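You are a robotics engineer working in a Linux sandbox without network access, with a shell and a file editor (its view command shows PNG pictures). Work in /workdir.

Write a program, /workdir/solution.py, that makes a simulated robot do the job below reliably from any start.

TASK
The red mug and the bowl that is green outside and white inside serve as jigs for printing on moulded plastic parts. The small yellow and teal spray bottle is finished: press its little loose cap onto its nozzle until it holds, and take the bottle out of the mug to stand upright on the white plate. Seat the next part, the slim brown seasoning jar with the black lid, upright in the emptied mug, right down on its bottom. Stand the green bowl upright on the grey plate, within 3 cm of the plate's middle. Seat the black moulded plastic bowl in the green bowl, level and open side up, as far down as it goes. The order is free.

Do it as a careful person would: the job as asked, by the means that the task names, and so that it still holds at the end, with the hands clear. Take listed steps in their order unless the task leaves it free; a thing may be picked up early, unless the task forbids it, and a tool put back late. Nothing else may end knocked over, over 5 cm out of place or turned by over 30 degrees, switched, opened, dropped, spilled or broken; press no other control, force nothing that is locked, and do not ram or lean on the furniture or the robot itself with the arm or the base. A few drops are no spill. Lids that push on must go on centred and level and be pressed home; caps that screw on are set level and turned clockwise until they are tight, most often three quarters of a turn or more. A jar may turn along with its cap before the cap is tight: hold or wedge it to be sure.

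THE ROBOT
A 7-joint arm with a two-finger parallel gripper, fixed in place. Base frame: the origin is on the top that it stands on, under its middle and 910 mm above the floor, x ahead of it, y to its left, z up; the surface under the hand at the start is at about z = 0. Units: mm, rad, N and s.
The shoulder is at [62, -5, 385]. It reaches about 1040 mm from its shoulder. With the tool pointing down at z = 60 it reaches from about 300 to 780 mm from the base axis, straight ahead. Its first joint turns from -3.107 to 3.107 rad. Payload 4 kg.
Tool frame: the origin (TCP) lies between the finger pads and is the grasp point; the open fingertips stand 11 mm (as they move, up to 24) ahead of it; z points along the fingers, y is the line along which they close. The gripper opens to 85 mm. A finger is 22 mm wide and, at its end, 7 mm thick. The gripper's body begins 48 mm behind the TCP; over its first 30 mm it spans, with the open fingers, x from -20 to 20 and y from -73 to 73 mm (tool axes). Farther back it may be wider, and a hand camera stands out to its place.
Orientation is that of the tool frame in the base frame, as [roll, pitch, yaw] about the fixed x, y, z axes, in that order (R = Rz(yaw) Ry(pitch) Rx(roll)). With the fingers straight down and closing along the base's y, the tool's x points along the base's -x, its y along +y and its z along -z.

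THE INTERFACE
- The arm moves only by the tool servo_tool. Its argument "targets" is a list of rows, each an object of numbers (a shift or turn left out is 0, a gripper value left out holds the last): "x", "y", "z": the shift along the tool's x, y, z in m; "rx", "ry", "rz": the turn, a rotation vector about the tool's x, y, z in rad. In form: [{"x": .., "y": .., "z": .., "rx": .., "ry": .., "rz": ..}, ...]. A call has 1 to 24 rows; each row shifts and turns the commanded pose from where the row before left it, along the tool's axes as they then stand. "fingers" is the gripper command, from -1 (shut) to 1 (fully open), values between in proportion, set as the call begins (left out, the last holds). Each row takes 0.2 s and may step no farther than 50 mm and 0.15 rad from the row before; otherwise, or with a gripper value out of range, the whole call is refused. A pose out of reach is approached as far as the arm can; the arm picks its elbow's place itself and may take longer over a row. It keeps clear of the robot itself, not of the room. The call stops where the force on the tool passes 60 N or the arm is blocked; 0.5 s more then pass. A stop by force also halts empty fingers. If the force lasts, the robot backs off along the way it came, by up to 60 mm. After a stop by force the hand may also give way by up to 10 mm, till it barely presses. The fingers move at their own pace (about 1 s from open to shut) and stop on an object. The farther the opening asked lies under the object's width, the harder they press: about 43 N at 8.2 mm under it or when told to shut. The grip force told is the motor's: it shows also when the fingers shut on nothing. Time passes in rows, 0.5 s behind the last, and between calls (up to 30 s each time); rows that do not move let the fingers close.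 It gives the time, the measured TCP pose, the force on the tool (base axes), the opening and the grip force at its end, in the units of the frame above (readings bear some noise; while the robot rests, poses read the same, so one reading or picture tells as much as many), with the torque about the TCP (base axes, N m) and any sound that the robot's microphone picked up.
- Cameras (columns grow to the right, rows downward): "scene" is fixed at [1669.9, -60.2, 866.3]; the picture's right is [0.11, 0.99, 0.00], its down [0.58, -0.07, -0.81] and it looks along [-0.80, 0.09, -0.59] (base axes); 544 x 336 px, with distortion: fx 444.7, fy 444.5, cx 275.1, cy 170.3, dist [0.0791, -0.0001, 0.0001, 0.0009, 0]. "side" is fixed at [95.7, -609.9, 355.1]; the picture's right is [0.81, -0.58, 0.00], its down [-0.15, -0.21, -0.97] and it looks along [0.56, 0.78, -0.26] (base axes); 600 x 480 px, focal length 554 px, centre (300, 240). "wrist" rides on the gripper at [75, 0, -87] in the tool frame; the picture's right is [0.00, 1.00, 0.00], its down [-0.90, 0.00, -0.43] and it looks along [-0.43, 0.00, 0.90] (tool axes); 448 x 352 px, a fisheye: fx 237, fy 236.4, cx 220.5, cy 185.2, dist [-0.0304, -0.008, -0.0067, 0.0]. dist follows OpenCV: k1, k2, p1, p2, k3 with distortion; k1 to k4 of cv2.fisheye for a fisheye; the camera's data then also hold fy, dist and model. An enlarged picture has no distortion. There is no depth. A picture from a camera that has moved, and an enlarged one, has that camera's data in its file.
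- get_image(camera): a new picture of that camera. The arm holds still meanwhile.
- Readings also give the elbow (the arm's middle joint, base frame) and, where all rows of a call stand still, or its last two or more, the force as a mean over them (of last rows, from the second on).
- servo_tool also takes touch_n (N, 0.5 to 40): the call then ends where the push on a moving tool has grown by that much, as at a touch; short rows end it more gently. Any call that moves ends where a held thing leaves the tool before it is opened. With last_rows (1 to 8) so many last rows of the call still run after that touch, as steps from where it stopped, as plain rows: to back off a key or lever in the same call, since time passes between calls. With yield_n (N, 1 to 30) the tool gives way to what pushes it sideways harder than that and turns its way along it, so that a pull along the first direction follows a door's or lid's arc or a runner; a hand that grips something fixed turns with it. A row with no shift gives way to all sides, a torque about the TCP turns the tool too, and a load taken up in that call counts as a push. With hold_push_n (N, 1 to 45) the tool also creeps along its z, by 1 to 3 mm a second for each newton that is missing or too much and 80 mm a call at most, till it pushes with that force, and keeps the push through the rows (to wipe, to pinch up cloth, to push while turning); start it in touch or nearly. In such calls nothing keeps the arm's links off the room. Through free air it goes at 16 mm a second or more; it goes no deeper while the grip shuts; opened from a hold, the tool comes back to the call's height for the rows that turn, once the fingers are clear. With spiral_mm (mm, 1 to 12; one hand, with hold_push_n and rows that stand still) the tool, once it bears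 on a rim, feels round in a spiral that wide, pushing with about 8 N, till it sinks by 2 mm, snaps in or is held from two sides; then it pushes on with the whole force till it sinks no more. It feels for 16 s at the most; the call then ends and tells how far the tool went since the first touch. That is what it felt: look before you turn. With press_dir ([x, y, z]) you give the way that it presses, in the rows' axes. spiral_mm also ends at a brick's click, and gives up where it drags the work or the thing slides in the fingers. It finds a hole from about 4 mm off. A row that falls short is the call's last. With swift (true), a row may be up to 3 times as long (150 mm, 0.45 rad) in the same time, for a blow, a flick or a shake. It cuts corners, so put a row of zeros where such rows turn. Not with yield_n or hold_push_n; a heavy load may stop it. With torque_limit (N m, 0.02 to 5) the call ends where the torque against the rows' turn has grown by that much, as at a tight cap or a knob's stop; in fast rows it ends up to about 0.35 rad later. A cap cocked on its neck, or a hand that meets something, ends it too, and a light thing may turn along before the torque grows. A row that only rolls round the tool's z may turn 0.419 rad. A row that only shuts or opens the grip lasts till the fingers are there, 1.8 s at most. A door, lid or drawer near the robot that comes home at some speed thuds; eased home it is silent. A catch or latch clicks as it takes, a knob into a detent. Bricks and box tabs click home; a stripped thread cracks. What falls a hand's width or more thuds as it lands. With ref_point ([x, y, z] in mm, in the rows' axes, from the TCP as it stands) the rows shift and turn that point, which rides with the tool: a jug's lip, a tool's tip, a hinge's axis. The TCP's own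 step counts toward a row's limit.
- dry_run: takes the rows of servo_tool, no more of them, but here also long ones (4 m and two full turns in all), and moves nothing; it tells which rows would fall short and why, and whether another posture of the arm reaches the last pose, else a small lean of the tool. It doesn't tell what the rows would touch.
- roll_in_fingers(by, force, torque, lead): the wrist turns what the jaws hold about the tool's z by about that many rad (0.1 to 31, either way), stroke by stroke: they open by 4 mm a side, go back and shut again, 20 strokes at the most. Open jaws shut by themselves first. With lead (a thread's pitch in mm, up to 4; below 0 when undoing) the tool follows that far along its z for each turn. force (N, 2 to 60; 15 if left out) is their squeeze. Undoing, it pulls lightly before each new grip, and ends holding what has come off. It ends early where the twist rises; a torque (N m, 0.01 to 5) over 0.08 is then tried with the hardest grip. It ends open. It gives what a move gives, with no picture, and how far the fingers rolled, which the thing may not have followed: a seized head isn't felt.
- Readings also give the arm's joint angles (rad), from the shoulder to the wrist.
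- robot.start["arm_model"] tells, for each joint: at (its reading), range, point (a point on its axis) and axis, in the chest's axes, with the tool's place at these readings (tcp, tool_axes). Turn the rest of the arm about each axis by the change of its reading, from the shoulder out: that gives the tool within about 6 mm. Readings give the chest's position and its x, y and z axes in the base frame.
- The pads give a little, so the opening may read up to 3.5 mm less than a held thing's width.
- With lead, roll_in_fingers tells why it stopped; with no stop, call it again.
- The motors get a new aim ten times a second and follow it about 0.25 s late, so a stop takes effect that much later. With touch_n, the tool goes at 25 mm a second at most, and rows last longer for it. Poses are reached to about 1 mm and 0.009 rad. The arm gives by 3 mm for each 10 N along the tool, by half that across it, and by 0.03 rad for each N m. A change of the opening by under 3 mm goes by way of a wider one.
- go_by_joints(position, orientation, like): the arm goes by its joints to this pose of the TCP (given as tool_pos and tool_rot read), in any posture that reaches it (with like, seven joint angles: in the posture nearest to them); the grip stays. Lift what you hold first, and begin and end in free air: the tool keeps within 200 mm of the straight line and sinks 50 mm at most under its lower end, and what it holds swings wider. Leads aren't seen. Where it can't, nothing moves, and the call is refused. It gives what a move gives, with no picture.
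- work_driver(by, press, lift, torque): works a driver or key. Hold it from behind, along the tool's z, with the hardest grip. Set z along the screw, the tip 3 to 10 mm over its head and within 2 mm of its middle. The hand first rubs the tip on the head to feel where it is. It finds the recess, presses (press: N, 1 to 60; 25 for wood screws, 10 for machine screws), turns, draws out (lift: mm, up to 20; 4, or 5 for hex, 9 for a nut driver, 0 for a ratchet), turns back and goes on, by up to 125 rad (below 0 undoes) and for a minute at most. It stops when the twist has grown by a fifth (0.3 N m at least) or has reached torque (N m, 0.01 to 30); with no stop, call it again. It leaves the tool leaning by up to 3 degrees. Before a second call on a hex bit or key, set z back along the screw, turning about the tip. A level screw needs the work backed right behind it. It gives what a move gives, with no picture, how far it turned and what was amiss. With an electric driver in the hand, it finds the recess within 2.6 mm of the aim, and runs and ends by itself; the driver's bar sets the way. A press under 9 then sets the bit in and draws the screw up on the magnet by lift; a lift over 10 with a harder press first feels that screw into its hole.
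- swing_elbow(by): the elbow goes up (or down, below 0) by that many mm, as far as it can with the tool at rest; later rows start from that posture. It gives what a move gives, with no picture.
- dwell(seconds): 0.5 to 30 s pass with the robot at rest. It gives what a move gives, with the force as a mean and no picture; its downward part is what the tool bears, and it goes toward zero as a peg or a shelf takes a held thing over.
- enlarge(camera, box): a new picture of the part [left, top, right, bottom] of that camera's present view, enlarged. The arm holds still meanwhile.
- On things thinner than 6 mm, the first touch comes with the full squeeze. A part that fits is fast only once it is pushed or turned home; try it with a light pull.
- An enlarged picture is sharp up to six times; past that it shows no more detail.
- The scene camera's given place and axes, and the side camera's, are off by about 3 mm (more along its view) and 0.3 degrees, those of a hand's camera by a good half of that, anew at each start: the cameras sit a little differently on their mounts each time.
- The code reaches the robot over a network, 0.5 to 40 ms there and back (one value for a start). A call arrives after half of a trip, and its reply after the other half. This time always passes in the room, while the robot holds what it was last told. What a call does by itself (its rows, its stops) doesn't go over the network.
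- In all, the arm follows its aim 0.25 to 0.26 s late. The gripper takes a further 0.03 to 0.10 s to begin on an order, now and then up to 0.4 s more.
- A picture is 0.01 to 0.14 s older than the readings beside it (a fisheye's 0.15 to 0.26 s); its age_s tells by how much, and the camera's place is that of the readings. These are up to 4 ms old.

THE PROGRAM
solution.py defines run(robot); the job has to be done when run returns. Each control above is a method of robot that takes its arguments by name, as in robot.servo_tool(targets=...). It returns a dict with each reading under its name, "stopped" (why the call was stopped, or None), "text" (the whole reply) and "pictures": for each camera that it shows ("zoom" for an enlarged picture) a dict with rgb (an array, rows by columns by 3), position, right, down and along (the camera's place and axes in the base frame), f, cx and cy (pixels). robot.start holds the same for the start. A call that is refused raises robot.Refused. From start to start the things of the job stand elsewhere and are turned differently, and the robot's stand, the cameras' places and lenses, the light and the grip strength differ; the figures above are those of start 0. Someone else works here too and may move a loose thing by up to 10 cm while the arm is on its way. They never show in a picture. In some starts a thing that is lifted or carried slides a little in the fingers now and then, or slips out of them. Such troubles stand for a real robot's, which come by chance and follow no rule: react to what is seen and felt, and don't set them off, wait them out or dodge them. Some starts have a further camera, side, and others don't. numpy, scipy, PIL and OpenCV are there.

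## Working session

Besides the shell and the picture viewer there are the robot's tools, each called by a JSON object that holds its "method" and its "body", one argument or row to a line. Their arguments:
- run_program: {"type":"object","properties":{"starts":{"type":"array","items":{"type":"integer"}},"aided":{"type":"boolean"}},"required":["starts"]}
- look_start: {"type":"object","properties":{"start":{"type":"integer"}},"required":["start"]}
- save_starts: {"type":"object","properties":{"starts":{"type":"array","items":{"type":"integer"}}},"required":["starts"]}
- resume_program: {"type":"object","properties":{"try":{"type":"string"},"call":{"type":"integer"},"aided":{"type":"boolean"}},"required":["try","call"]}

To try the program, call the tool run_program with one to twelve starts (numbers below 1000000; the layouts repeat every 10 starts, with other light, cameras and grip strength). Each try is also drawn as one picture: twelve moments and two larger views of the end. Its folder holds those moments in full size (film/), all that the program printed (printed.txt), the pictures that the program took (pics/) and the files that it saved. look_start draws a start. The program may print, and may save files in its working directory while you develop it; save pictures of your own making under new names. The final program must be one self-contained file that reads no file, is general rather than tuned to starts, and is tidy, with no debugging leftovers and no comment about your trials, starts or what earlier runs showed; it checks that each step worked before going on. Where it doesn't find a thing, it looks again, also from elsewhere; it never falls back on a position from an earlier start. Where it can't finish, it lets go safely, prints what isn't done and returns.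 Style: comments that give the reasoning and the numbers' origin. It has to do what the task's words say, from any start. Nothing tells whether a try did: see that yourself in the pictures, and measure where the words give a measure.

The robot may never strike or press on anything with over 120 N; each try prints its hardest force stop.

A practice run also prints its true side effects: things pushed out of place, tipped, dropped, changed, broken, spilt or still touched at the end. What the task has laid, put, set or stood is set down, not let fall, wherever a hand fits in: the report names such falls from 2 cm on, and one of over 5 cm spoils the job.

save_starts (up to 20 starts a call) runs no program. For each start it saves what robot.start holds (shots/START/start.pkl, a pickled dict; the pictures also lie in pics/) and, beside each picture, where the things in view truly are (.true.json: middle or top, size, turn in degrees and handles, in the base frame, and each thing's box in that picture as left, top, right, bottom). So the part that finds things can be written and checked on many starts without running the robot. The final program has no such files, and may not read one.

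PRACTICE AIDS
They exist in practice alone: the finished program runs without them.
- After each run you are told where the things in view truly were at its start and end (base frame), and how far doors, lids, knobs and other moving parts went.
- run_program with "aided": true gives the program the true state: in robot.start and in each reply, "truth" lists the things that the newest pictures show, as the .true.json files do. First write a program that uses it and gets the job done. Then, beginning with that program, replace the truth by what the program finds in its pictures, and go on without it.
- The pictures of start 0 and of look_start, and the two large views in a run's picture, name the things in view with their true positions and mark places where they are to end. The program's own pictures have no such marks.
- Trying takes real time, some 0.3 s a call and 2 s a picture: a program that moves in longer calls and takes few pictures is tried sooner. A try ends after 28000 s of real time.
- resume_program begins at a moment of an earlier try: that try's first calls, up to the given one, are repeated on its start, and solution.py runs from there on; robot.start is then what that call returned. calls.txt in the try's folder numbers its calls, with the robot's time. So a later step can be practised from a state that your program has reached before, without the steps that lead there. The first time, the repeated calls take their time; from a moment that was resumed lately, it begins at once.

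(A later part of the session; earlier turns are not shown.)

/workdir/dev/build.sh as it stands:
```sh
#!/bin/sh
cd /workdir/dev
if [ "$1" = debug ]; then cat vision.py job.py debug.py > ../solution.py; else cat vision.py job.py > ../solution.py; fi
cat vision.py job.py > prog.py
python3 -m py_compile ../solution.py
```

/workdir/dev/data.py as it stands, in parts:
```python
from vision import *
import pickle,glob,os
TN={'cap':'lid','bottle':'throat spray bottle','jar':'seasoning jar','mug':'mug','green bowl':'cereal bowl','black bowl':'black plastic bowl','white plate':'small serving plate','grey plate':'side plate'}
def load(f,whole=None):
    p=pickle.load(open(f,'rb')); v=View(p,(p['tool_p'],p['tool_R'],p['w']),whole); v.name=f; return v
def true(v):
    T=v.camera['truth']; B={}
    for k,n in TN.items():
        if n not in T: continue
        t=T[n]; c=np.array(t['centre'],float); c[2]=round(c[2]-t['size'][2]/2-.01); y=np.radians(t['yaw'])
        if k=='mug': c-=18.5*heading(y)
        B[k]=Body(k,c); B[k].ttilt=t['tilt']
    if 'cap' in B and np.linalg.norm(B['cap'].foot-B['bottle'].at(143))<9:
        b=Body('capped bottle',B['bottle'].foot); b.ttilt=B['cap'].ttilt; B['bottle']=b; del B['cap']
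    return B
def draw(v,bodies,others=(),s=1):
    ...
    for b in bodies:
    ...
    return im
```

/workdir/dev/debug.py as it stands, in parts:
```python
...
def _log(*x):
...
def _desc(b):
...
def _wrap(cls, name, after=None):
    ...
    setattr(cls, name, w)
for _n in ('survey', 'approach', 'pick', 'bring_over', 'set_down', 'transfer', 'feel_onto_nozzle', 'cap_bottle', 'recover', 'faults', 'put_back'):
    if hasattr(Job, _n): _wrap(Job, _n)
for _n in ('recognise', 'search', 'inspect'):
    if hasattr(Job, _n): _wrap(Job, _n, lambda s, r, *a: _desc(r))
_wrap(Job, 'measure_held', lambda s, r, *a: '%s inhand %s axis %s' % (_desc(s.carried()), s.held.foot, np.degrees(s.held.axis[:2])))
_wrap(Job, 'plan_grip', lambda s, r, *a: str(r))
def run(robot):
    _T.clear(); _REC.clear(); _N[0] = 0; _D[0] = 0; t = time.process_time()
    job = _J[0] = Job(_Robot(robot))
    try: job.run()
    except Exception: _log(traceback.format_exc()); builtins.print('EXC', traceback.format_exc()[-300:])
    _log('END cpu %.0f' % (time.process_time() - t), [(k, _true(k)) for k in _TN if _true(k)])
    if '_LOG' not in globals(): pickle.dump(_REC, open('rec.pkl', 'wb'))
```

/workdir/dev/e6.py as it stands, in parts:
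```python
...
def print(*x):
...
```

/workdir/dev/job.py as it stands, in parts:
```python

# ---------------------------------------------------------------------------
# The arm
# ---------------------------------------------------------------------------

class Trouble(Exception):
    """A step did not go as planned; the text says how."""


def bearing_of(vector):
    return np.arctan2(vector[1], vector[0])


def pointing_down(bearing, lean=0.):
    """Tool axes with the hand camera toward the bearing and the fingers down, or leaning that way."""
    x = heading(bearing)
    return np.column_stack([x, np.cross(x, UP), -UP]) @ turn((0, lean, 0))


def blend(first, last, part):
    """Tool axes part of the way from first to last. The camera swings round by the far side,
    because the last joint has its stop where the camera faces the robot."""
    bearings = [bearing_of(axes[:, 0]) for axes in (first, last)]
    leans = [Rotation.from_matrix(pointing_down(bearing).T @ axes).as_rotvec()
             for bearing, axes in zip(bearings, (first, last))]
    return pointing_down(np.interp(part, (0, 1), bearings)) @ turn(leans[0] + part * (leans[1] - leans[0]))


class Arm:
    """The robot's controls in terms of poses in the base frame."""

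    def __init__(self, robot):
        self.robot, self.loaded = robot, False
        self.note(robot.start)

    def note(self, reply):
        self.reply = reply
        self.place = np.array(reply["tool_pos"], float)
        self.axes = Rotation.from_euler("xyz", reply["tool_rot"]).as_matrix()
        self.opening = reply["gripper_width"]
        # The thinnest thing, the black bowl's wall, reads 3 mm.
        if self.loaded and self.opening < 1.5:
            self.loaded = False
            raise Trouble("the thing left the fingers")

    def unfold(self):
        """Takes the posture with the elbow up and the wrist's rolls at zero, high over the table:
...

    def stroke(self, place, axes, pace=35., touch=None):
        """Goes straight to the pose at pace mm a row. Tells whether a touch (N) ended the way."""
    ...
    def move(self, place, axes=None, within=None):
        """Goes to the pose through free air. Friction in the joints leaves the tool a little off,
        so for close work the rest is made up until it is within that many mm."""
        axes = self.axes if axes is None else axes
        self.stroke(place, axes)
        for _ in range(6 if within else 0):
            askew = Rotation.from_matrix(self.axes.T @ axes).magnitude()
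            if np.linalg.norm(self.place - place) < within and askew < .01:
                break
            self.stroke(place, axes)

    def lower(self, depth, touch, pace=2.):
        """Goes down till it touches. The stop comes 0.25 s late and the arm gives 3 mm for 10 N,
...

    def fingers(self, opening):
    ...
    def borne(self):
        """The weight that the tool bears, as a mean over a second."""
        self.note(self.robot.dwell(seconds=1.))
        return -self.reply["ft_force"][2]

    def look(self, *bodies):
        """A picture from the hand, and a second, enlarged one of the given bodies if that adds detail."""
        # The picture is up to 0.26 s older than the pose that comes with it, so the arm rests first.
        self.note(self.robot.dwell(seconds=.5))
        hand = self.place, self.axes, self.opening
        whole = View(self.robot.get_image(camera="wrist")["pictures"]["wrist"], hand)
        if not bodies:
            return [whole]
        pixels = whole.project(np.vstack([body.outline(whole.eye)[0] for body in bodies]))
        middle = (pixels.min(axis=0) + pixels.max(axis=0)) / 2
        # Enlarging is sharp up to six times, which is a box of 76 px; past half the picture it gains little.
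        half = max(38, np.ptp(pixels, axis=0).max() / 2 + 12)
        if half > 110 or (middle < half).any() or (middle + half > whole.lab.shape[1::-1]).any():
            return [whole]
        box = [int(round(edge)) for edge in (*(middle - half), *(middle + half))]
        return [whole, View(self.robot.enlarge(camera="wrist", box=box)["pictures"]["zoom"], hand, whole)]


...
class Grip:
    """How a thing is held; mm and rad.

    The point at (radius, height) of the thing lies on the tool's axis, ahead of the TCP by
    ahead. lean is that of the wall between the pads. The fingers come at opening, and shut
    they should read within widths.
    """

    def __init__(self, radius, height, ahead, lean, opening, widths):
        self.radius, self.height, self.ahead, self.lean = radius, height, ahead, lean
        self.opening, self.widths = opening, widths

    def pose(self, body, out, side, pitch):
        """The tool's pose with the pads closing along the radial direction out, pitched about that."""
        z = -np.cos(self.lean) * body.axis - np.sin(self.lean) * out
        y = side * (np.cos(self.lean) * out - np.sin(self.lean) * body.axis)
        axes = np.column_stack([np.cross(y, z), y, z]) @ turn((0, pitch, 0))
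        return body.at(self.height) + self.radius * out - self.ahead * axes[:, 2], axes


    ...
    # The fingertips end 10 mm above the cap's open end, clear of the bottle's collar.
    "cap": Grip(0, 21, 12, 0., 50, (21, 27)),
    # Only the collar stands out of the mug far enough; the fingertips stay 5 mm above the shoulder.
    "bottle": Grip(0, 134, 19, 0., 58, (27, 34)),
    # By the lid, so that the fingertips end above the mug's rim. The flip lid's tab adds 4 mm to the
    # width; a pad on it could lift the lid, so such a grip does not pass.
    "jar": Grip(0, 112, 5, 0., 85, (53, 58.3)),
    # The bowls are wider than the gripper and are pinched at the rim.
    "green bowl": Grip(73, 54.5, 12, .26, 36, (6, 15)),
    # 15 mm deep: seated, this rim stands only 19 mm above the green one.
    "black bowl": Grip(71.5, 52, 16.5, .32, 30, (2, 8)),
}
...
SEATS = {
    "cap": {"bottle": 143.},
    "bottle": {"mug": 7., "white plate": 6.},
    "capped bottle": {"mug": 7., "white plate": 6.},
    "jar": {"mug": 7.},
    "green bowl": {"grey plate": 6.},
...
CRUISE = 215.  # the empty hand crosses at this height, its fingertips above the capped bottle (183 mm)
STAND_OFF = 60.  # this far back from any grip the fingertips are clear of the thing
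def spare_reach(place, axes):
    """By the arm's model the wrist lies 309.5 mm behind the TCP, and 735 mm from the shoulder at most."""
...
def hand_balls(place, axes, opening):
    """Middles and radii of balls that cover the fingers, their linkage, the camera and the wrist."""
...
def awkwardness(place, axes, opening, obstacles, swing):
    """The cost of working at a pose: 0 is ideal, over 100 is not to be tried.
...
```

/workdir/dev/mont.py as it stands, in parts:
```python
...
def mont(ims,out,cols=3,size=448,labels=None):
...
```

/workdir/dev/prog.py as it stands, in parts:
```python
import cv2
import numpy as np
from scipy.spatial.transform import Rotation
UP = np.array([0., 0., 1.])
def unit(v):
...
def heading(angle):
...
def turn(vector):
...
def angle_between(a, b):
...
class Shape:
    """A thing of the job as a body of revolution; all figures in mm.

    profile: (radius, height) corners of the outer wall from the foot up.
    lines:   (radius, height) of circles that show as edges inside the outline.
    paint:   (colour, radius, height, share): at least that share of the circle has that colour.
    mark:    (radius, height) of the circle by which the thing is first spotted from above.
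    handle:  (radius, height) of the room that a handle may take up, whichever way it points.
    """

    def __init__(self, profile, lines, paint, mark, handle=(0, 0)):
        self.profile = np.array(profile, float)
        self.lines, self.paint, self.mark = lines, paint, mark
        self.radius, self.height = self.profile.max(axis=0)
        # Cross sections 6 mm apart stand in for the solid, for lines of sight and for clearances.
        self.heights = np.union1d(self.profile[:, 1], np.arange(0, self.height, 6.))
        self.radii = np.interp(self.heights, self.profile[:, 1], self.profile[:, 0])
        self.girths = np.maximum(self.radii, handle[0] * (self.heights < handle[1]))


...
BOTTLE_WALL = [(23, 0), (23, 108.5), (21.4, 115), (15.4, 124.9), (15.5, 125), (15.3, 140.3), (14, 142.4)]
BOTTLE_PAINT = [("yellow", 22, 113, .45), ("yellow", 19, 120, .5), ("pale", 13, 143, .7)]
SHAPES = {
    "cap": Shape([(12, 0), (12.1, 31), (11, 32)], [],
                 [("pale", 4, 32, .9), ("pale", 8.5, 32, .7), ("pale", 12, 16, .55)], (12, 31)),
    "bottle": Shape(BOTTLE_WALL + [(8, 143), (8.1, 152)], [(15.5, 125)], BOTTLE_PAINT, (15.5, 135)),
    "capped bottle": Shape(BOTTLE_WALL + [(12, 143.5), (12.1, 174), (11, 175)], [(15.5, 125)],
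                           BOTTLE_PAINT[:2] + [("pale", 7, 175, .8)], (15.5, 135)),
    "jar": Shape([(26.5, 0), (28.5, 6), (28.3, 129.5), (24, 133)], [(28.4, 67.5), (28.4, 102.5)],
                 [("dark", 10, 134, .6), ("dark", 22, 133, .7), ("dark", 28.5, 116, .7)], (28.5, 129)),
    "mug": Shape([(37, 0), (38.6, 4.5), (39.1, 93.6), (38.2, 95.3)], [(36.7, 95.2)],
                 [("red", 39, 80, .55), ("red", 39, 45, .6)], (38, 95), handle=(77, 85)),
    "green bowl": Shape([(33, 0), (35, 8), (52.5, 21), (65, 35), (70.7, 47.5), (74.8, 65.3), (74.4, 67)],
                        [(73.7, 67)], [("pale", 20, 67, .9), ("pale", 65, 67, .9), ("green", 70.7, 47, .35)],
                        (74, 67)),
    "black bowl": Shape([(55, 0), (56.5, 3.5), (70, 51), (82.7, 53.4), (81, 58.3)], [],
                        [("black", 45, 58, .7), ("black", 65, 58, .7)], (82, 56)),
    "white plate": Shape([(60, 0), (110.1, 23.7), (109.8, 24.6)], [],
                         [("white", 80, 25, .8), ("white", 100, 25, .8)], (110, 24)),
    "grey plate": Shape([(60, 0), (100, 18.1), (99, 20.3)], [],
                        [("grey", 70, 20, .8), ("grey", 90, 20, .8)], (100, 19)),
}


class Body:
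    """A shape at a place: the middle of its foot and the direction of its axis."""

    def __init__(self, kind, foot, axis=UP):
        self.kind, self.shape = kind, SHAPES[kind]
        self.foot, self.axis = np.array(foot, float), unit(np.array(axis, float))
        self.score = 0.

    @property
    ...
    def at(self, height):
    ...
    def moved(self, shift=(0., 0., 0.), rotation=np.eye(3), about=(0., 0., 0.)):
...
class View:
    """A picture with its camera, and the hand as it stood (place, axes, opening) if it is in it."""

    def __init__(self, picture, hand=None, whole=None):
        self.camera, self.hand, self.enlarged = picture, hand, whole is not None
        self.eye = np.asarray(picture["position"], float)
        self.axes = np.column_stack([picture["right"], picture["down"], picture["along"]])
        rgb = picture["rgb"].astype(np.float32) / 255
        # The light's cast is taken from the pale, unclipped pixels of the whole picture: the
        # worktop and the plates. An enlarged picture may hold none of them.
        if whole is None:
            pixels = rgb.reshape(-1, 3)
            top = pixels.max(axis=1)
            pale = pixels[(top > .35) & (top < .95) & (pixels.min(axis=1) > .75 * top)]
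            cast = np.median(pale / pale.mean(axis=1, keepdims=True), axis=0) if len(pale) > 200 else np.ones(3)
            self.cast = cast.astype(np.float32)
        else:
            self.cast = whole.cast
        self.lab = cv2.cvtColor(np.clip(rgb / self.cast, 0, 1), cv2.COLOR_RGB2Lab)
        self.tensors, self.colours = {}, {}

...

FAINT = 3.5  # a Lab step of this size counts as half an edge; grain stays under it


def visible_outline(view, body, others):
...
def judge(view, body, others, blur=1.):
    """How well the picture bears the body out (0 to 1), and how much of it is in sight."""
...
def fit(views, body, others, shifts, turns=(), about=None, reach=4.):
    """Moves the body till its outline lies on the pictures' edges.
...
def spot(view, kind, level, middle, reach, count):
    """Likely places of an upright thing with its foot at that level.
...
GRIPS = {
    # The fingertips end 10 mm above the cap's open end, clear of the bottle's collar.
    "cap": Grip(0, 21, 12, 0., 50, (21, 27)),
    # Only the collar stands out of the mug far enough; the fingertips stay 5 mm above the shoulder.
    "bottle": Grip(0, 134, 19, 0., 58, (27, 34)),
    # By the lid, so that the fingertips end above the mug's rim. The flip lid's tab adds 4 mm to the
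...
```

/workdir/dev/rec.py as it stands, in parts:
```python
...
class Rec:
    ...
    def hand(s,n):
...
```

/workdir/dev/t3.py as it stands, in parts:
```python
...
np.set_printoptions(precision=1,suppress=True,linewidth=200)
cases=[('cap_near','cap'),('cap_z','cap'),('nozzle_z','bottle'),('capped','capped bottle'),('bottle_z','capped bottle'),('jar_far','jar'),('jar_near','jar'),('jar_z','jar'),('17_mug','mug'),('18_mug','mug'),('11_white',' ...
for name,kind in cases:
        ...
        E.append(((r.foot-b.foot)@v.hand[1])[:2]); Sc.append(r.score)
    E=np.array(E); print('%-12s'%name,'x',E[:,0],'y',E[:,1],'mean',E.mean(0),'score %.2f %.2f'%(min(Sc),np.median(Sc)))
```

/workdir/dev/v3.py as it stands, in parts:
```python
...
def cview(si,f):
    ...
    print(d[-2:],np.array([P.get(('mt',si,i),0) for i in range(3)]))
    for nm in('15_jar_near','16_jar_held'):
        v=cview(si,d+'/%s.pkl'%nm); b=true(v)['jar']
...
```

```bash
cd /workdir/dev && cat > t5.py <<'E'
from data import *
from prog import GRIPS
from v3 import cview,runs
import sys
np.set_printoptions(precision=1,suppress=True,linewidth=200)
rng=np.random.default_rng(0)
def mh(views,known,place,axes):
    x,y,z=axes.T; g=GRIPS[known.kind]; pads=place+g.ahead*z
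    fits=[fit(views,known.moved(s),[],[4*x,y,4*z],[.02*x,.06*y,.02*z],pads) for s in (0*x,7*x,-7*x,7*z,-7*z)]
    return max(fits,key=lambda b:b.score-.004*np.linalg.norm(b.at(g.height)-known.at(g.height)))
for nm,k in (('05_cap_held','cap'),('06_nozzle','cap'),('10_bottle_held','capped bottle'),('12_white','capped bottle'),('16_jar_held','jar'),('17_mug','jar'),('18_mug','jar'),('22_green_held','green bowl'),('23_grey','green bowl'),('27_black_held','black bowl'),('28_green','black bowl')):
    E=[];T=[];S=[]
    for si,d in enumerate(runs):
        f=d+'/%s.pkl'%nm
        if not os.path.exists(f): continue
        v=cview(si,f); t=v.camera['truth'][TN[k.replace('capped ','')]]; h=t['size'][2]/2; c=np.array(t['centre'],float)
        vs=[v]
        if os.path.exists(f[:-4]+'_z.pkl') and k=='cap': vs.append(cview(si,f[:-4]+'_z.pkl'))
        for rep in range(3):
            a=rng.uniform(0,7); s=(rep>0)*8*(np.cos(a)*v.hand[1][:,0]+np.sin(a)*v.hand[1][:,2])
            b=mh(vs,Body(k,c-h*UP+s),v.hand[0],v.hand[1]); E.append((b.at(h)-c)@v.hand[1]); T.append(np.degrees(b.tilt)-t['tilt']); S.append(b.score)
    E=np.array(E); print('%-15s'%nm,'mean',E.mean(0),'sd',E.std(0),'max',abs(E).max(0),'tilt %.1f..%.1f'%(min(T),max(T)),'score %.2f %.2f'%(min(S),np.median(S)))
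E
python3 t5.py
```

```text
05_cap_held     mean [ 2.  -0.3 -1.2] sd [1.3 0.5 1.3] max [4.  1.  3.7] tilt 0.5..4.8 score 0.82 0.92
06_nozzle       mean [0.5 0.3 0.4] sd [1.1 0.4 1.3] max [2.3 1.  2.9] tilt 0.2..4.7 score 0.79 0.84
10_bottle_held  mean [0.6 0.1 0.6] sd [1.  0.5 2.7] max [2.2 1.4 8.8] tilt -0.3..1.5 score 0.50 0.78
12_white        mean [ 0.6 -0.2 -0.2] sd [1.1 0.5 2.9] max [2.6 1.  8.1] tilt -0.1..1.1 score 0.59 0.77
16_jar_held     mean [ 0.2 -0.3 -0.8] sd [1.  0.6 0.9] max [1.7 1.4 2.7] tilt -0.6..2.9 score 0.69 0.76
17_mug          mean [-0.4 -0.1 -0.3] sd [0.8 0.4 0.6] max [1.7 0.7 2.1] tilt 0.3..2.2 score 0.65 0.75
18_mug          mean [ 0.5 -0.3 -0.2] sd [0.9 0.7 0.4] max [2.2 1.7 1. ] tilt 0.3..2.0 score 0.66 0.70
22_green_held   mean [ 0.2  0.3 -0.7] sd [0.7 0.7 2.8] max [ 2.7  2.  12.9] tilt -3.0..0.5 score 0.22 0.93
23_grey         mean [ 0.3  0.3 -0.5] sd [0.4 0.6 1.2] max [1.  1.7 2.9] tilt -2.1..0.4 score 0.90 0.94
27_black_held   mean [ 0.6 -0.2  3.1] sd [2.1 1.3 4.4] max [3.8 2.5 9.7] tilt -2.8..0.7 score 0.51 0.64
28_green        mean [-0.4 -0.5  1.8] sd [3.2 1.1 2.3] max [7.6 2.2 6.3] tilt -3.2..2.3 score 0.55 0.72
```

```bash
cd /workdir/dev && cat > v4.py <<'E'
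from data import *
from prog import GRIPS
from v3 import cview,runs
from mont import mont
np.set_printoptions(precision=1,suppress=True,linewidth=200)
def mh(views,known,place,axes):
    x,y,z=axes.T; g=GRIPS[known.kind]; pads=place+g.ahead*z
    fits=[fit(views,known.moved(s),[],[4*x,y,4*z],[.06*x,.06*y,.02*z],pads) for s in (0*x,7*x,-7*x,7*z,-7*z)]
    return max(fits,key=lambda b:b.score-.004*np.linalg.norm(b.at(g.height)-known.at(g.height)))
ims=[];L=[]
for nm,k in (('27_black_held','black bowl'),('28_green','black bowl')):
    for si,d in list(enumerate(runs))[:5]:
        f=d+'/%s.pkl'%nm
        if not os.path.exists(f): continue
        v=cview(si,f); t=v.camera['truth'][TN[k]]; h=t['size'][2]/2; c=np.array(t['centre'],float)
        b=mh([v],Body(k,c-h*UP),v.hand[0],v.hand[1]); L.append('%s %s t%.1f/%d s%.2f'%(d[-2:],(b.at(h)-c)@v.hand[1],np.degrees(b.tilt),t['tilt'],b.score))
        v.camera['rgb']=(255*(v.camera['rgb']/255)**.55).astype(np.uint8); ims.append(draw(v,[b],s=2))
mont(ims[:8],'/tmp/a.png',4,500,L)
E
python3 v4.py
```

```text
(no output)
```

View /tmp/a.png

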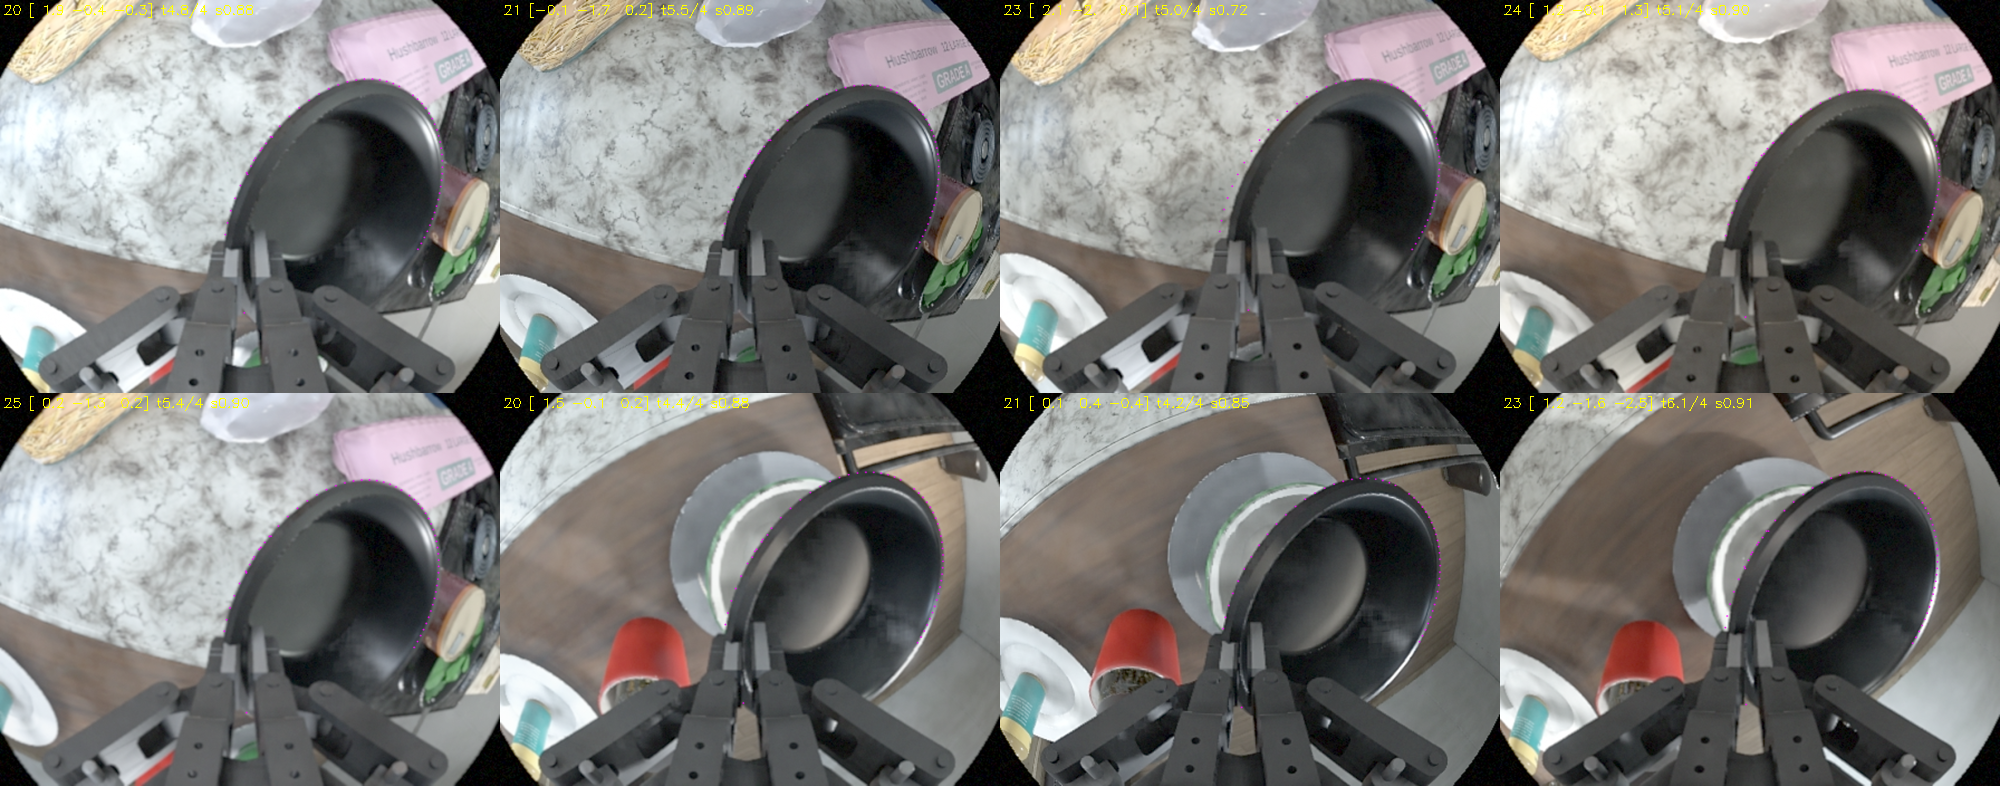

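```bash
cd /workdir/dev && cp job.py job_v1.py && cp vision.py vision_v1.py && python3 - <<'E'
s=open('vision.py').read()
s=s.replace('''    handle:  (radius, height) of the room that a handle may take up, whichever way it points.
    """

    def __init__(self, profile, lines, paint, mark, handle=(0, 0)):
        self.profile = np.array(profile, float)
        self.lines, self.paint, self.mark = lines, paint, mark
''','''    least:   the score that a find must reach: higher for plain round things, which have look-alikes
             in a kitchen, lower for those that are partly clear or as dark as the table.
    handle:  (radius, height) of the room that a handle may take up, whichever way it points.
    """

    def __init__(self, profile, lines, paint, mark, least, handle=(0, 0)):
        self.profile = np.array(profile, float)
        self.lines, self.paint, self.mark, self.least = lines, paint, mark, least
''')
a=s.index('SHAPES = {'); b=s.index('class Body')
s=s[:a]+'''SHAPES = {
    "cap": Shape([(12, 0), (12.1, 31), (11, 32)], [],
                 [("pale", 4, 32, .9), ("pale", 8.5, 32, .7), ("pale", 12, 16, .55)], (12, 31), .62),
    "bottle": Shape(BOTTLE_WALL + [(8, 143), (8.1, 152)], [(15.5, 125)], BOTTLE_PAINT, (15.5, 135), .42),
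    "capped bottle": Shape(BOTTLE_WALL + [(12, 143.5), (12.1, 174), (11, 175)], [(15.5, 125)],
                           BOTTLE_PAINT[:2] + [("pale", 7, 175, .8)], (15.5, 135), .42),
    "jar": Shape([(26.5, 0), (28.5, 6), (28.3, 129.5), (24, 133)], [(28.4, 67.5), (28.4, 102.5)],
                 [("dark", 10, 134, .6), ("dark", 22, 133, .7), ("dark", 28.5, 116, .7)], (28.5, 129), .42),
    "mug": Shape([(37, 0), (38.6, 4.5), (39.1, 93.6), (38.2, 95.3)], [(36.7, 95.2)],
                 [("red", 39, 80, .55), ("red", 39, 45, .6)], (38, 95), .45, handle=(77, 85)),
    "green bowl": Shape([(33, 0), (35, 8), (52.5, 21), (65, 35), (70.7, 47.5), (74.8, 65.3), (74.4, 67)],
                        [(73.7, 67)], [("pale", 20, 67, .9), ("pale", 65, 67, .9), ("green", 70.7, 47, .35)],
                        (74, 67), .62),
    "black bowl": Shape([(55, 0), (56.5, 3.5), (70, 51), (82.7, 53.4), (81, 58.3)], [],
                        [("black", 45, 58, .7), ("black", 65, 58, .7)], (82, 56), .62),
    "white plate": Shape([(60, 0), (110.1, 23.7), (109.8, 24.6)], [],
                         [("white", 80, 25, .8), ("white", 100, 25, .8)], (110, 24), .62),
    "grey plate": Shape([(60, 0), (100, 18.1), (99, 20.3)], [],
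                        [("grey", 70, 20, .8), ("grey", 90, 20, .8)], (100, 19), .62),
}


'''+s[b:]
s=s[:s.index('\n\nFLAT = ')]
s=s.replace('''FAINT = 3.5  # a Lab step of this size counts as half an edge; grain stays under it
''','''FAINT = 3.5  # a Lab step of this size counts as half an edge; grain stays under it
FLAT = [(10., 0., 0.), (0., 10., 0.)]  # the ways in which a standing thing may be off
''')
s=s.replace('''    def __init__(self, picture, hand=None, whole=None):
        self.camera, self.hand, self.enlarged = picture, hand, whole is not None
        self.eye = np.asarray(picture["position"], float)
''','''    def __init__(self, picture, hand=None, whole=None, mount_error=0.):
        self.camera, self.hand, self.enlarged = picture, hand, whole is not None
        self.eye = np.asarray(picture["position"], float) + mount_error
''')
open('vision.py','w').write(s)

j=open('job.py').read()
j=j[:j.index('# ---------------------------------------------------------------------------\n# The job\n')]
j=j.replace('''        self.robot, self.loaded = robot, False
        self.note''','''        self.robot, self.loaded = robot, False
        self.mount_error = np.zeros(3)  # of the hand camera, in tool axes
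        self.note''')
j=j.replace('''        if self.loaded and self.opening < 1.5:''','''        if self.loaded and (self.opening < 1.5 or "left the tool" in (reply["stopped"] or "")):''')
j=j.replace('for _ in range(6 if within else 0):','for _ in range(4 if within else 0):')
j=j.replace('return -self.reply["ft_force"][2]','return -self.reply["mean force"][2]')
j=j.replace('''        hand = self.place, self.axes, self.opening
        whole = View(self.robot.get_image(camera="wrist")["pictures"]["wrist"], hand)
''','''        hand, error = (self.place, self.axes, self.opening), self.axes @ self.mount_error
        whole = View(self.robot.get_image(camera="wrist")["pictures"]["wrist"], hand, None, error)
''')
j=j.replace('["pictures"]["zoom"], hand, whole)]','["pictures"]["zoom"], hand, whole, error)]')
j=j.replace('''    they should read within widths.
    """

    def __init__(self, radius, height, ahead, lean, opening, widths):
        self.radius, self.height, self.ahead, self.lean = radius, height, ahead, lean
        self.opening, self.widths = opening, widths
''','''    they should read within widths. play is how far the thing's weight may turn it in the
    pads, about the tool's x and y.
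    """

    def __init__(self, radius, height, ahead, lean, opening, widths, play):
        self.radius, self.height, self.ahead, self.lean = radius, height, ahead, lean
        self.opening, self.widths, self.play = opening, widths, play
''')
j=j.replace('''        z = -np.cos(self.lean) * body.axis''','''        out = unit(out - (out @ body.axis) * body.axis)
        z = -np.cos(self.lean) * body.axis''')
j=j.replace('50, (21, 27)),','50, (21, 27), (0., 0.)),').replace('58, (27, 34)),','58, (27, 34), (.01, .04)),').replace('85, (53, 58.3)),','85, (53, 58.3), (.01, .04)),').replace('36, (6, 15)),','36, (6, 15), (.06, .06)),').replace('30, (2, 8)),','30, (2, 8), (.06, .06)),')
j+='''# ---------------------------------------------------------------------------
# The job
# ---------------------------------------------------------------------------

# Where the hand looks from, as (TCP, bearing, lean): far and near first, then from the sides.
OUTLOOKS = [[((700, 100, 300), .15, .35), ((520, 80, 330), .15, .2)],
            [((660, -110, 300), -.2, .3), ((620, 210, 300), .3, .3), ((420, -20, 330), 0., .1)]]
WORKSPACE = (620., 80.), 460.  # middle and radius of the part of the table that is searched
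STILL_THERE = .35  # where a thing was last seen, a third of its outline is proof enough
SURE = .7  # under this score, a better match nearby is looked for
STRAYED = 125.  # someone may move a thing by up to 10 cm
LEVEL = np.radians(3.5)  # twice the doubt of a tilt that is measured from a rim's ellipse

# How far from its holder's middle a thing may stand: on a plate's flat (of the 30 mm allowed on
# the grey one, 10 are kept for doubt), or within the play that the mug or the bowl leaves it.
LEEWAY = {"white plate": 35., "grey plate": 20., "green bowl": 10., "mug": 13.}


def apart(a, b):
    """The level distance between two bodies' feet."""
    return np.linalg.norm((a.foot - b.foot)[:2])


class Job:
    def __init__(self, robot):
        self.arm, self.troubles = Arm(robot), (Trouble, robot.Refused)
        self.things = {}  # what stands about, by kind
        self.held = None  # the body in the fingers, in tool axes
        self.origin = None  # where that was taken from
        self.swing = 0.  # the camera's best bearing for the present grip
        self.bottle = "bottle"

    # -- Knowing where things are --

    def hold(self, body):
        self.held = body.moved(-self.arm.place).moved(rotation=self.arm.axes.T)

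    def carried(self):
        return self.held.moved(self.arm.place, self.arm.axes)

    def others(self, kind):
        standing = [body for body in self.things.values() if body.kind != kind]
        return standing + ([self.carried()] if self.held else [])

    def holder_of(self, body):
        """The thing that this body stands in or on, if any."""
        holders = (self.things.get(kind) for kind in SEATS.get(body.kind, ()))
        return next((holder for holder in holders if holder and apart(body, holder) < .5 * holder.shape.radius), None)

    def seat(self, kind, holder):
        """The thing as it would stand in the middle of its holder."""
        return Body(kind, self.things[holder].foot + SEATS[kind][holder] * UP)

    def rested(self, body):
        """The body upright on what lies under it; one picture tells its height poorly."""
        holder = self.holder_of(body)
        return Body(body.kind, np.append(body.foot[:2], self.seat(body.kind, holder.kind).foot[2] if holder else 0.))

    def has_room(self, body):
        """No thing stands inside another, unless one of them is the other's holder."""
        return all(apart(body, other) > min(body.shape.radius, other.shape.radius)
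                   or other.kind in SEATS.get(body.kind, ()) or body.kind in SEATS.get(other.kind, ())
                   for other in self.things.values() if other.kind != body.kind)

    def measure(self, old, views):
        """Fits a body at rest to the pictures. A bowl may rest askew, the other things cannot."""
        others = self.others(old.kind)
        body = fit(views, self.rested(old), others, FLAT, reach=7.)
        if "bowl" in old.kind:
            start = old if old.tilt > LEVEL else body
            askew = fit(views, start, others, FLAT + [3 * UP], [(.1, 0, 0), (0, .1, 0)],
                        start.at(start.shape.height), reach=7.)
            if askew.tilt > LEVEL and askew.score > max(body.score + .05, SURE):
                return askew
        return body

    def search(self, kind, views, middle, reach):
        """The best match for the thing within reach of the middle, on the table or in a holder."""
        regions = [(0., middle, reach)]
        for holder in set(SEATS.get(kind, ())) & set(self.things):
            foot = self.seat(kind, holder).foot
            regions.append((foot[2], foot, .5 * SHAPES[holder].radius))
        spotted = []
        for view in views:
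            for level, *region in [] if view.enlarged else regions:
                spotted += [body for body in spot(view, kind, level, *region, 5)
                            if abs(self.rested(body).foot[2] - level) < 2 and self.has_room(body)
                            and all(apart(body, old) > 5 for old in spotted)]
        found = [fit(views, body, self.others(kind), FLAT) for body in spotted]
        best = max(found, key=lambda body: body.score, default=None)
        return best if best and best.score > best.shape.least else None

    def recognise(self, kind, views):
        """The thing measured anew, where it was last seen or where it has been moved to, or None."""
        body = self.measure(self.things[kind], views)
        if body.score < SURE:
            better = self.search(kind, views, body.foot, STRAYED)
            if better and better.score > body.score + .1:
                return better
        return body if body.score > STILL_THERE else None

    def survey(self, kinds):
        """Finds the things from high up. What is not found is sought from other places too."""
        views = []
        for outlooks in OUTLOOKS:
            for place, bearing, lean in outlooks:
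                self.travel(np.array(place, float), pointing_down(bearing, lean))
                views += self.arm.look()
            missing = []
            for kind in kinds:
                body = kind in self.things and self.recognise(kind, views) or self.search(kind, views, *WORKSPACE)
                if body:
                    self.things[kind] = body
                else:
                    missing.append(kind)
            kinds = missing
            if not missing:
                return
        for kind in missing:
            self.things.pop(kind, None)

    def still_at(self, kind, views, within):
        """Measures a thing anew and tells whether it is that near to where it was thought to be.
        If the pictures do not show it, the hand goes to look for it from elsewhere."""
        old, body = self.things[kind], self.recognise(kind, views)
        if body:
            self.things[kind] = body
            return apart(body, old) < within
        self.survey([kind])
        if kind not in self.things:
            raise Trouble("the %s is nowhere to be seen" % kind)
        return False

    def notice_changes(self, views, busy):
        """Follows up the other things in plain sight, so that the ways keep clear of them."""
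        for kind, old in list(self.things.items()):
            if kind != busy and judge(views[0], old, self.others(kind))[1] > .7:
                body = self.recognise(kind, views[:1])
                if body and apart(body, old) > 10:
                    self.things[kind] = body

    def measure_held(self, views):
        """Measures how the thing sits in the fingers. It may have slid along the pads or turned a
        little; each mm of a supposed slide must be paid for with a better match."""
        x, y, z = self.arm.axes.T
        grip, known = GRIPS[self.held.kind], self.carried()
        turns, pads = [grip.play[0] * x, grip.play[1] * y], self.arm.place + grip.ahead * z

        def slide(body):
            return body.at(grip.height) - known.at(grip.height)

        fits = [fit(views, known.moved(shift), [], [4 * x, y, 4 * z], turns, pads)
                for shift in (0 * x, 7 * x, -7 * x, 7 * z, -7 * z)]
        body = max(fits, key=lambda body: body.score - .004 * np.linalg.norm(slide(body)))
        if not grip.radius and abs(slide(body) @ z) < 2:
            # Depth from size is good to 2 mm only, and its error would pass into the sideways place.
            body = fit(views, body.moved(-(slide(body) @ z) * z), [], [4 * x, y], turns, pads)
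        if body.score > STILL_THERE:
            self.hold(body)

    def true_up_camera(self):
        """The gripped thing still stands at a known height, so its size in the picture tells how far
        the hand camera is off its told place along the line of sight, where it errs most."""
        views = self.arm.look(self.carried())
        seen = fit(views, self.carried(), [], 4 * np.eye(3))
        sight = seen.at(seen.shape.height / 2) - views[0].eye
        error = sight * (self.origin.foot[2] - seen.foot[2]) / sight[2]
        if seen.score > SURE and np.linalg.norm(error) < 8:
            self.arm.mount_error += error @ self.arm.axes
            self.hold(seen.moved(error))

    # -- Moving --

    def clear_height(self, place, axes):
        """The least height of the TCP at which the hand and its load pass over that spot."""
        point = np.append(place[:2], 0.)
        middles, radii = hand_balls(point, axes, self.arm.opening)
        lows, height = middles[:, 2] - radii - 15, CRUISE
        if self.held:
            # A load may slide by 10 mm, and a wide one may sag by 0.2 rad.
            load = self.held.moved(point, axes)
            ends = np.array([load.foot, load.at(load.shape.height)])
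            middles, radii = np.vstack([middles, ends]), np.append(radii, [load.shape.radius] * 2)
            lows = np.append(lows, ends[:, 2] - load.shape.radius * (np.sin(load.tilt) + .2) - 20)
            height = 10 - lows.min()
        for body in self.things.values():
            near = np.linalg.norm((middles - body.foot)[:, :2], axis=1) < radii + body.shape.girths.max() + 20
            if near.any():
                height = max(height, body.at(body.shape.height)[2] - lows[near].min())
        return height

    def travel(self, place, axes):
        """Goes up, across and down to the pose, no higher than it takes to pass over all things."""
        arm = self.arm
        height = max(self.clear_height(arm.place + part * (place - arm.place), blend(arm.axes, axes, part))
                     for part in np.linspace(0, 1, 30))
        if arm.place[2] < height - 3:
            arm.move(np.append(arm.place[:2], height))
        arm.move(np.append(place[:2], max(height, place[2])), axes)
        if place[2] < height - 3:
            arm.move(place, axes)

    def obstacles(self, body):
        """The things that the hand must keep clear of while it works at this body."""
        holder = self.holder_of(body)
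        return [other for other in self.things.values() if other.kind != body.kind and other is not holder]

    # -- Taking hold --

    def best_grip(self, body, side, pitch, shunned=None):
        """The cheapest radial direction for a grip of that style on the body, with its cost."""
        grip, obstacles = GRIPS[body.kind], self.obstacles(body)
        swing = -side * np.pi / 2 if grip.radius else 0.
        options = []
        for angle in np.radians(np.arange(0, 360, 10)):
            out = heading(angle)
            cost = awkwardness(*grip.pose(body, out, side, pitch), grip.opening, obstacles, swing)
            options.append((cost + (0 if shunned is None else 60 * abs(out @ shunned)), angle))
        return min(options)

    def plan_grip(self, body, goal, shunned):
        """The grip that is easiest both where the body stands and at its goal."""
        options = []
        for side in (-1, 1) if GRIPS[body.kind].radius else (1,):
            for pitch in (0., .2, -.2, .4, -.4, .6, -.6):
                (here, angle), (there, _) = self.best_grip(body, side, pitch, shunned), self.best_grip(goal, side, pitch)
                options.append((here + there + 40 * abs(pitch) + 1000 * (max(here, there) > 100), angle, side, pitch))
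        cost, angle, side, pitch = min(options)
        if cost > 1000:
            raise Trouble("the hand cannot get at the %s" % body.kind)
        return heading(angle), side, pitch

    def approach(self, kind, style):
        """Brings the open fingers round the thing, with a look from high up, from close by and at
        the end. Gives False, with the hand clear, if the thing has been moved meanwhile."""
        arm, grip = self.arm, GRIPS[kind]
        place, axes = grip.pose(self.things[kind], *style)
        hover = place - STAND_OFF * axes[:, 2]
        self.travel(np.append(hover[:2], max(hover[2], CRUISE)), axes)
        arm.fingers(grip.opening)
        views = arm.look()
        self.notice_changes(views, kind)
        if not self.still_at(kind, views, 20):
            return False
        arm.move(grip.pose(self.things[kind], *style)[0] - STAND_OFF * axes[:, 2], axes)
        if not self.still_at(kind, arm.look(self.things[kind]), 10):
            return False
        place, axes = grip.pose(self.things[kind], *style)
        arm.move(place - STAND_OFF * axes[:, 2], axes, within=1.5)
        if not arm.stroke(place, axes, 5., touch=6):
            body = self.measure(self.things[kind], arm.look())
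            if body.score > STILL_THERE and apart(body, self.things[kind]) < 6:
                arm.move(place, axes, within=1.2)
                return True
        arm.move(place - STAND_OFF * axes[:, 2], axes)
        return False

    def pick(self, kind, holder):
        """Grips the thing in a way that also suits setting it into the holder."""
        arm, grip = self.arm, GRIPS[kind]
        shunned = None
        for _ in range(5):
            style = self.plan_grip(self.things[kind], self.seat(kind, holder), shunned)
            if not self.approach(kind, style):
                continue
            arm.fingers(0)
            if grip.widths[0] <= arm.opening <= grip.widths[1]:
                self.origin = self.things.pop(kind)
                self.hold(self.origin)
                self.swing = -style[1] * np.pi / 2 if grip.radius else 0.
                return
            shunned = style[0]
            self.let_go(grip)
        raise Trouble("no sound grip on the %s" % kind)

    def let_go(self, grip):
        """Opens in two stages, so that the thing is free before the fingers go fast, and backs off."""
        arm = self.arm
        self.held = None
        arm.fingers(min(arm.opening + 8, grip.opening))
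        arm.fingers(grip.opening)
        arm.move(arm.place - STAND_OFF * arm.axes[:, 2])

    # -- Setting down --

    def upright_at(self, foot, axes):
        """The tool's pose, near these axes, that stands the held thing upright with its foot there."""
        axis = axes @ self.held.axis
        hinge = np.cross(axis, UP)
        axes = turn(hinge * angle_between(axis, UP) / (np.linalg.norm(hinge) + 1e-12)) @ axes
        return foot - axes @ self.held.foot, axes

    def plan_setting(self, goal):
        """The easiest turn of the hand, about the vertical, for standing the held thing at its goal."""
        obstacles, opening = self.obstacles(goal), GRIPS[goal.kind].opening
        poses = [self.upright_at(goal.foot, turn(angle * UP) @ self.arm.axes)
                 for angle in np.radians(np.arange(0, 360, 10))]
        costs = [awkwardness(place, axes, opening, obstacles, self.swing) for place, axes in poses]
        if min(costs) > 100:
            raise Trouble("no room for the hand where the %s is to go" % goal.kind)
        return poses[int(np.argmin(costs))][1]

    def bring_over(self, holder, gap):
        """Brings the held thing upright over its holder, that gap above its top. Both are measured
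        there, last thing, since one may have slid and the other may have been moved."""
        arm, kind = self.arm, self.held.kind
        lift = SHAPES[holder].height + gap
        # A wide thing hides its holder, which is therefore measured from one side first.
        aside = min(2.4 * self.held.shape.radius, 130.) if self.held.shape.radius > 25 else 0.
        for _ in range(4):
            axes = self.plan_setting(self.seat(kind, holder))
            if aside:
                place, axes = self.upright_at(self.things[holder].foot + (lift + 20) * UP, axes)
                spots = [place - back * heading(bearing_of(axes[:, 0])) for back in np.linspace(aside, 0, 6)]
                spots = [np.append(spot[:2], max(spot[2], self.clear_height(spot, axes))) for spot in spots]
                self.travel(next((spot for spot in spots if spare_reach(spot, axes) > 5), spots[-1]), axes)
                views = arm.look(self.things[holder])
                self.measure_held(views)
                self.notice_changes(views, holder)
                if not self.still_at(holder, views, 20):
                    continue
            self.travel(*self.upright_at(self.things[holder].foot + lift * UP, axes))
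            views = arm.look(self.things[holder], self.carried())
            self.measure_held(views)
            if aside:
                # What little shows of the holder now only confirms the better measurement.
                body = self.measure(self.things[holder], views)
                if body.score > STILL_THERE and apart(body, self.things[holder]) < 7:
                    return
            elif self.still_at(holder, views, 8):
                return
        raise Trouble("the %s does not stay in one place" % holder)

    def set_down(self, foot, entry):
        """Lowers the held thing from entry mm above its place until it stands, and lets go there.
        Gives False, with the thing lifted again, if it came to rest too high."""
        arm, kind = self.arm, self.held.kind
        arm.move(*self.upright_at(foot + entry * UP, arm.axes), within=1.)
        # A slide may have put the height in doubt by 10 mm; the last of the way is felt slowly.
        if not arm.lower(entry - 12, 4, 5.) and not arm.lower(28, 4, 1.5):
            raise Trouble("the %s meets no ground" % kind)
        body = self.carried()
        if body.foot[2] > foot[2] + 13:
            arm.move(arm.place + (entry + foot[2] - body.foot[2]) * UP)
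            return False
        self.things[kind] = self.rested(body)
        self.let_go(GRIPS[kind])
        return True

    def inspect(self, kind):
        """Measures a thing that has been let go, and makes sure that the bottle still has its cap."""
        views = self.arm.look(self.things[kind])
        if self.still_at(kind, views, STRAYED) and kind == "capped bottle":
            bare = fit(views, Body("bottle", self.things[kind].foot), self.others(kind), FLAT)
            if bare.score > self.things[kind].score + .1:
                self.name_bottle("bottle")
                raise Trouble("the cap is off the bottle")

    def name_bottle(self, kind):
        self.things[kind] = Body(kind, self.things.pop(self.bottle).foot)
        self.bottle = kind

    # -- The steps --

    def transfer(self, kind, holder):
        """Takes a thing and seats it in the middle of its holder."""
        self.pick(kind, holder)
        for _ in range(3):
            self.bring_over(holder, 18.)
            if self.set_down(self.seat(kind, holder).foot, SHAPES[holder].height + 12 - SEATS[kind][holder]):
                return self.inspect(kind)
        raise Trouble("the %s does not go down into the %s" % (kind, holder))

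    def over_nozzle(self):
        """Whether the held cap is well down over the nozzle, of whose 9 mm it slides over 7 freely."""
        cap, bottle = self.carried(), self.things["bottle"]
        return apart(cap, bottle) < 6 and cap.foot[2] < bottle.at(bottle.shape.height)[2] - 3.5

    def feel_onto_nozzle(self):
        """Lowers the held cap over the nozzle, where it has about 1 mm of play. If its edge lands on
        the nozzle, the places a millimetre round are tried, first along the camera's doubtful depth."""
        arm = self.arm
        tip, bearing = self.things["bottle"].at(SHAPES["bottle"].height), bearing_of(arm.axes[:, 0])
        for offset in [np.zeros(3)] + [1.2 * heading(bearing + angle) for angle in np.radians([0, 180, 60, 240, 120, 300])]:
            arm.move(*self.upright_at(tip + offset + 5 * UP, arm.axes), within=.5)
            arm.lower(20, 3, 1.)
            if self.over_nozzle():
                return True
            arm.move(arm.place + 5 * UP)
        return False

    def cap_bottle(self):
        """Presses the cap onto the nozzle, and tries it with a light pull."""
        arm = self.arm
        unloaded = arm.borne()
        self.pick("cap", "bottle")
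        if not self.over_nozzle():
            self.true_up_camera()
        # The snap takes about 10 N.
        for push in (20, 28, 36):
            if not self.over_nozzle():
                # From 35 mm above, the camera sees the whole nozzle past the cap.
                self.bring_over("bottle", 35.)
                if not self.feel_onto_nozzle():
                    continue
            arm.lower(20, push, 1.)
            # A cap that holds takes the bottle (2 N) up with it.
            arm.move(arm.place + 7 * UP)
            if arm.borne() - unloaded > 1.:
                arm.lower(16, 4, 1.)
                self.let_go(GRIPS["cap"])
                self.name_bottle("capped bottle")
                return self.inspect(self.bottle)
            arm.move(arm.place + 10 * UP)
        raise Trouble("the cap does not hold on the nozzle")

    # -- The whole --

    def kinds(self):
        """All things, each holder before what may stand in it."""
        loose = ["white plate", "grey plate", "green bowl", "black bowl", "mug", self.bottle, "jar"]
        return loose + ["cap"] * (self.bottle == "bottle")

    def open_steps(self):
        """What still has to go where, going by the latest measurements. The jar comes last because
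        the bowls pass over the mug."""
        steps = [("cap", "bottle")] * (self.bottle == "bottle")
        for kind, holder in ((self.bottle, "white plate"), ("green bowl", "grey plate"),
                             ("black bowl", "green bowl"), ("jar", "mug")):
            body, base = self.things.get(kind), self.things.get(holder)
            if not (body and base and apart(body, base) < LEEWAY[holder] and body.tilt < LEVEL):
                steps.append((kind, holder))
        return steps

    def ready(self, kind, holder):
        """Both things have been found, and no third one is in either."""
        if kind not in self.things or holder not in self.things or self.bottle not in self.things:
            return False
        return not any(self.holder_of(other) in (self.things[kind], self.things[holder])
                       for other in self.things.values() if other.kind not in (kind, "cap"))

    def put_back(self):
        """Sets the held thing down where it came from or, failing that, on whatever it meets there."""
        arm, goal = self.arm, self.origin
        holder = self.holder_of(goal)
        entry = 30. + (holder.shape.height if holder else 0.)
        self.travel(*self.upright_at(goal.foot + entry * UP, self.plan_setting(goal)))
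        self.measure_held(arm.look(self.carried()))
        if not self.set_down(goal.foot, entry):
            arm.lower(entry, 4)
            self.let_go(GRIPS[goal.kind])

    def recover(self):
        """Empties the hand, takes it clear and looks at everything anew."""
        arm = self.arm
        try:
            if self.held and arm.loaded:
                self.put_back()
        except self.troubles as trouble:
            print("While putting back:", trouble)
            if arm.loaded:
                arm.lower(self.carried().foot[2] + 20, 4, 3.)
        if self.held:
            self.let_go(GRIPS[self.held.kind])
        elif arm.place[2] < CRUISE:
            arm.move(arm.place - min(STAND_OFF, CRUISE - arm.place[2]) * arm.axes[:, 2])
        self.survey(self.kinds())

    def run(self):
        """Works off the open steps, each in five tries at most, till a last survey finds none left."""
        tries, surveyed, troubled = Counter(), False, False
        self.arm.unfold()
        for _ in range(60):
            steps = [step for step in self.open_steps() if tries[step] < 5 and self.ready(*step)]
            try:
                if troubled:
                    self.recover()
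                    surveyed, troubled = True, False
                elif steps:
                    surveyed = False
                    tries[steps[0]] += 1
                    self.cap_bottle() if steps[0][0] == "cap" else self.transfer(*steps[0])
                elif not surveyed:
                    self.survey(self.kinds())
                    surveyed = True
                else:
                    break
            except self.troubles as trouble:
                print("Trouble:", trouble)
                troubled = True
        for kind, holder in self.open_steps():
            print("Not done: the %s is not seated on the %s." % (kind, holder))


def run(robot):
    Job(robot).run()
'''
open('job.py','w').write(j)
v=open('vision.py').read()
v=v.replace('import cv2\n','from collections import Counter\n\nimport cv2\n',1)
open('vision.py','w').write(v)
d=open('debug.py').read()
d=d.replace("'recover', 'faults', 'put_back'):","'recover', 'put_back', 'inspect'):").replace("('recognise', 'search', 'inspect')","('recognise', 'search', 'measure')")
d=d.replace("_wrap(Job, 'plan_grip'","_wrap(Job, 'true_up_camera', lambda s, r, *a: '%s mount %s inhand %s' % (_desc(s.carried()), s.arm.mount_error, s.held.foot))\n_wrap(Job, 'plan_grip'")
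d=d.replace("def run(robot):","def print(*x): _log('PRINT', *x); builtins.print(*x)\ndef run(robot):")
open('debug.py','w').write(d)
E
./build.sh debug && python3 t4.py | cut -c1-230 | head -3; cat debug.py | sed -n 18,36p
```

```text
    s = '<%s %s tilt %.1f sc %.2f' % (b.kind, b.foot, np.degrees(b.tilt), b.score); t = _true(b.kind)
    if t: s += ' ERR %s ttilt %s' % (b.at(t[1]) - t[0], t[2])
    return s + '>'
class _Robot:
    def __init__(s, r): s.r = r; s.start = r.start; s.Refused = r.Refused; s.take('start', {}, r.start)
    def take(s, name, kw, rep):
        _REC.append((name, kw, {k: ({c: {a: b for a, b in p.items() if a != 'rgb'} for c, p in v.items()} if k == 'pictures' else v) for k, v in rep.items()}))
        t = rep.get('truth')
        if t is not None:
            for x in (t.get('things', t) if isinstance(t, dict) else t):
                if x['name'] == 'lid' and x['centre'][1] > 480: continue
                o = _T.get(x['name']); j = _J[0]; h = j and j.held and _TN[j.held.kind]
                if o and x['name'] in _TN.values() and x['name'] != h and 'flip' not in x['name'] and not (x['name'] == 'lid' and h == _TN['bottle']) and np.linalg.norm(np.subtract(o['centre'], x['centre'])) > 3.5:
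                    _log('!!! MOVED', x['name'], o['centre'], x['centre'], x.get('tilt'))
                _T[x['name']] = x
    def __getattr__(s, name):
        def call(**kw):
            rep = getattr(s.r, name)(**kw); _N[0] += 1; s.take(name, kw, rep)
            if name == 'servo_tool' or name == 'dwell' and kw['seconds'] > .6:Traceback (most recent call last):
  File "/workdir/dev/t4.py", line 12, in <module>
    J=Job(R)
  File "/workdir/dev/prog.py", line 638, in __init__
    self.arm, self.troubles = Arm(robot), (Trouble, robot.Refused)
                                                    ^^^^^^^^^^^^^
AttributeError: type object 'R' has no attribute 'Refused'
```

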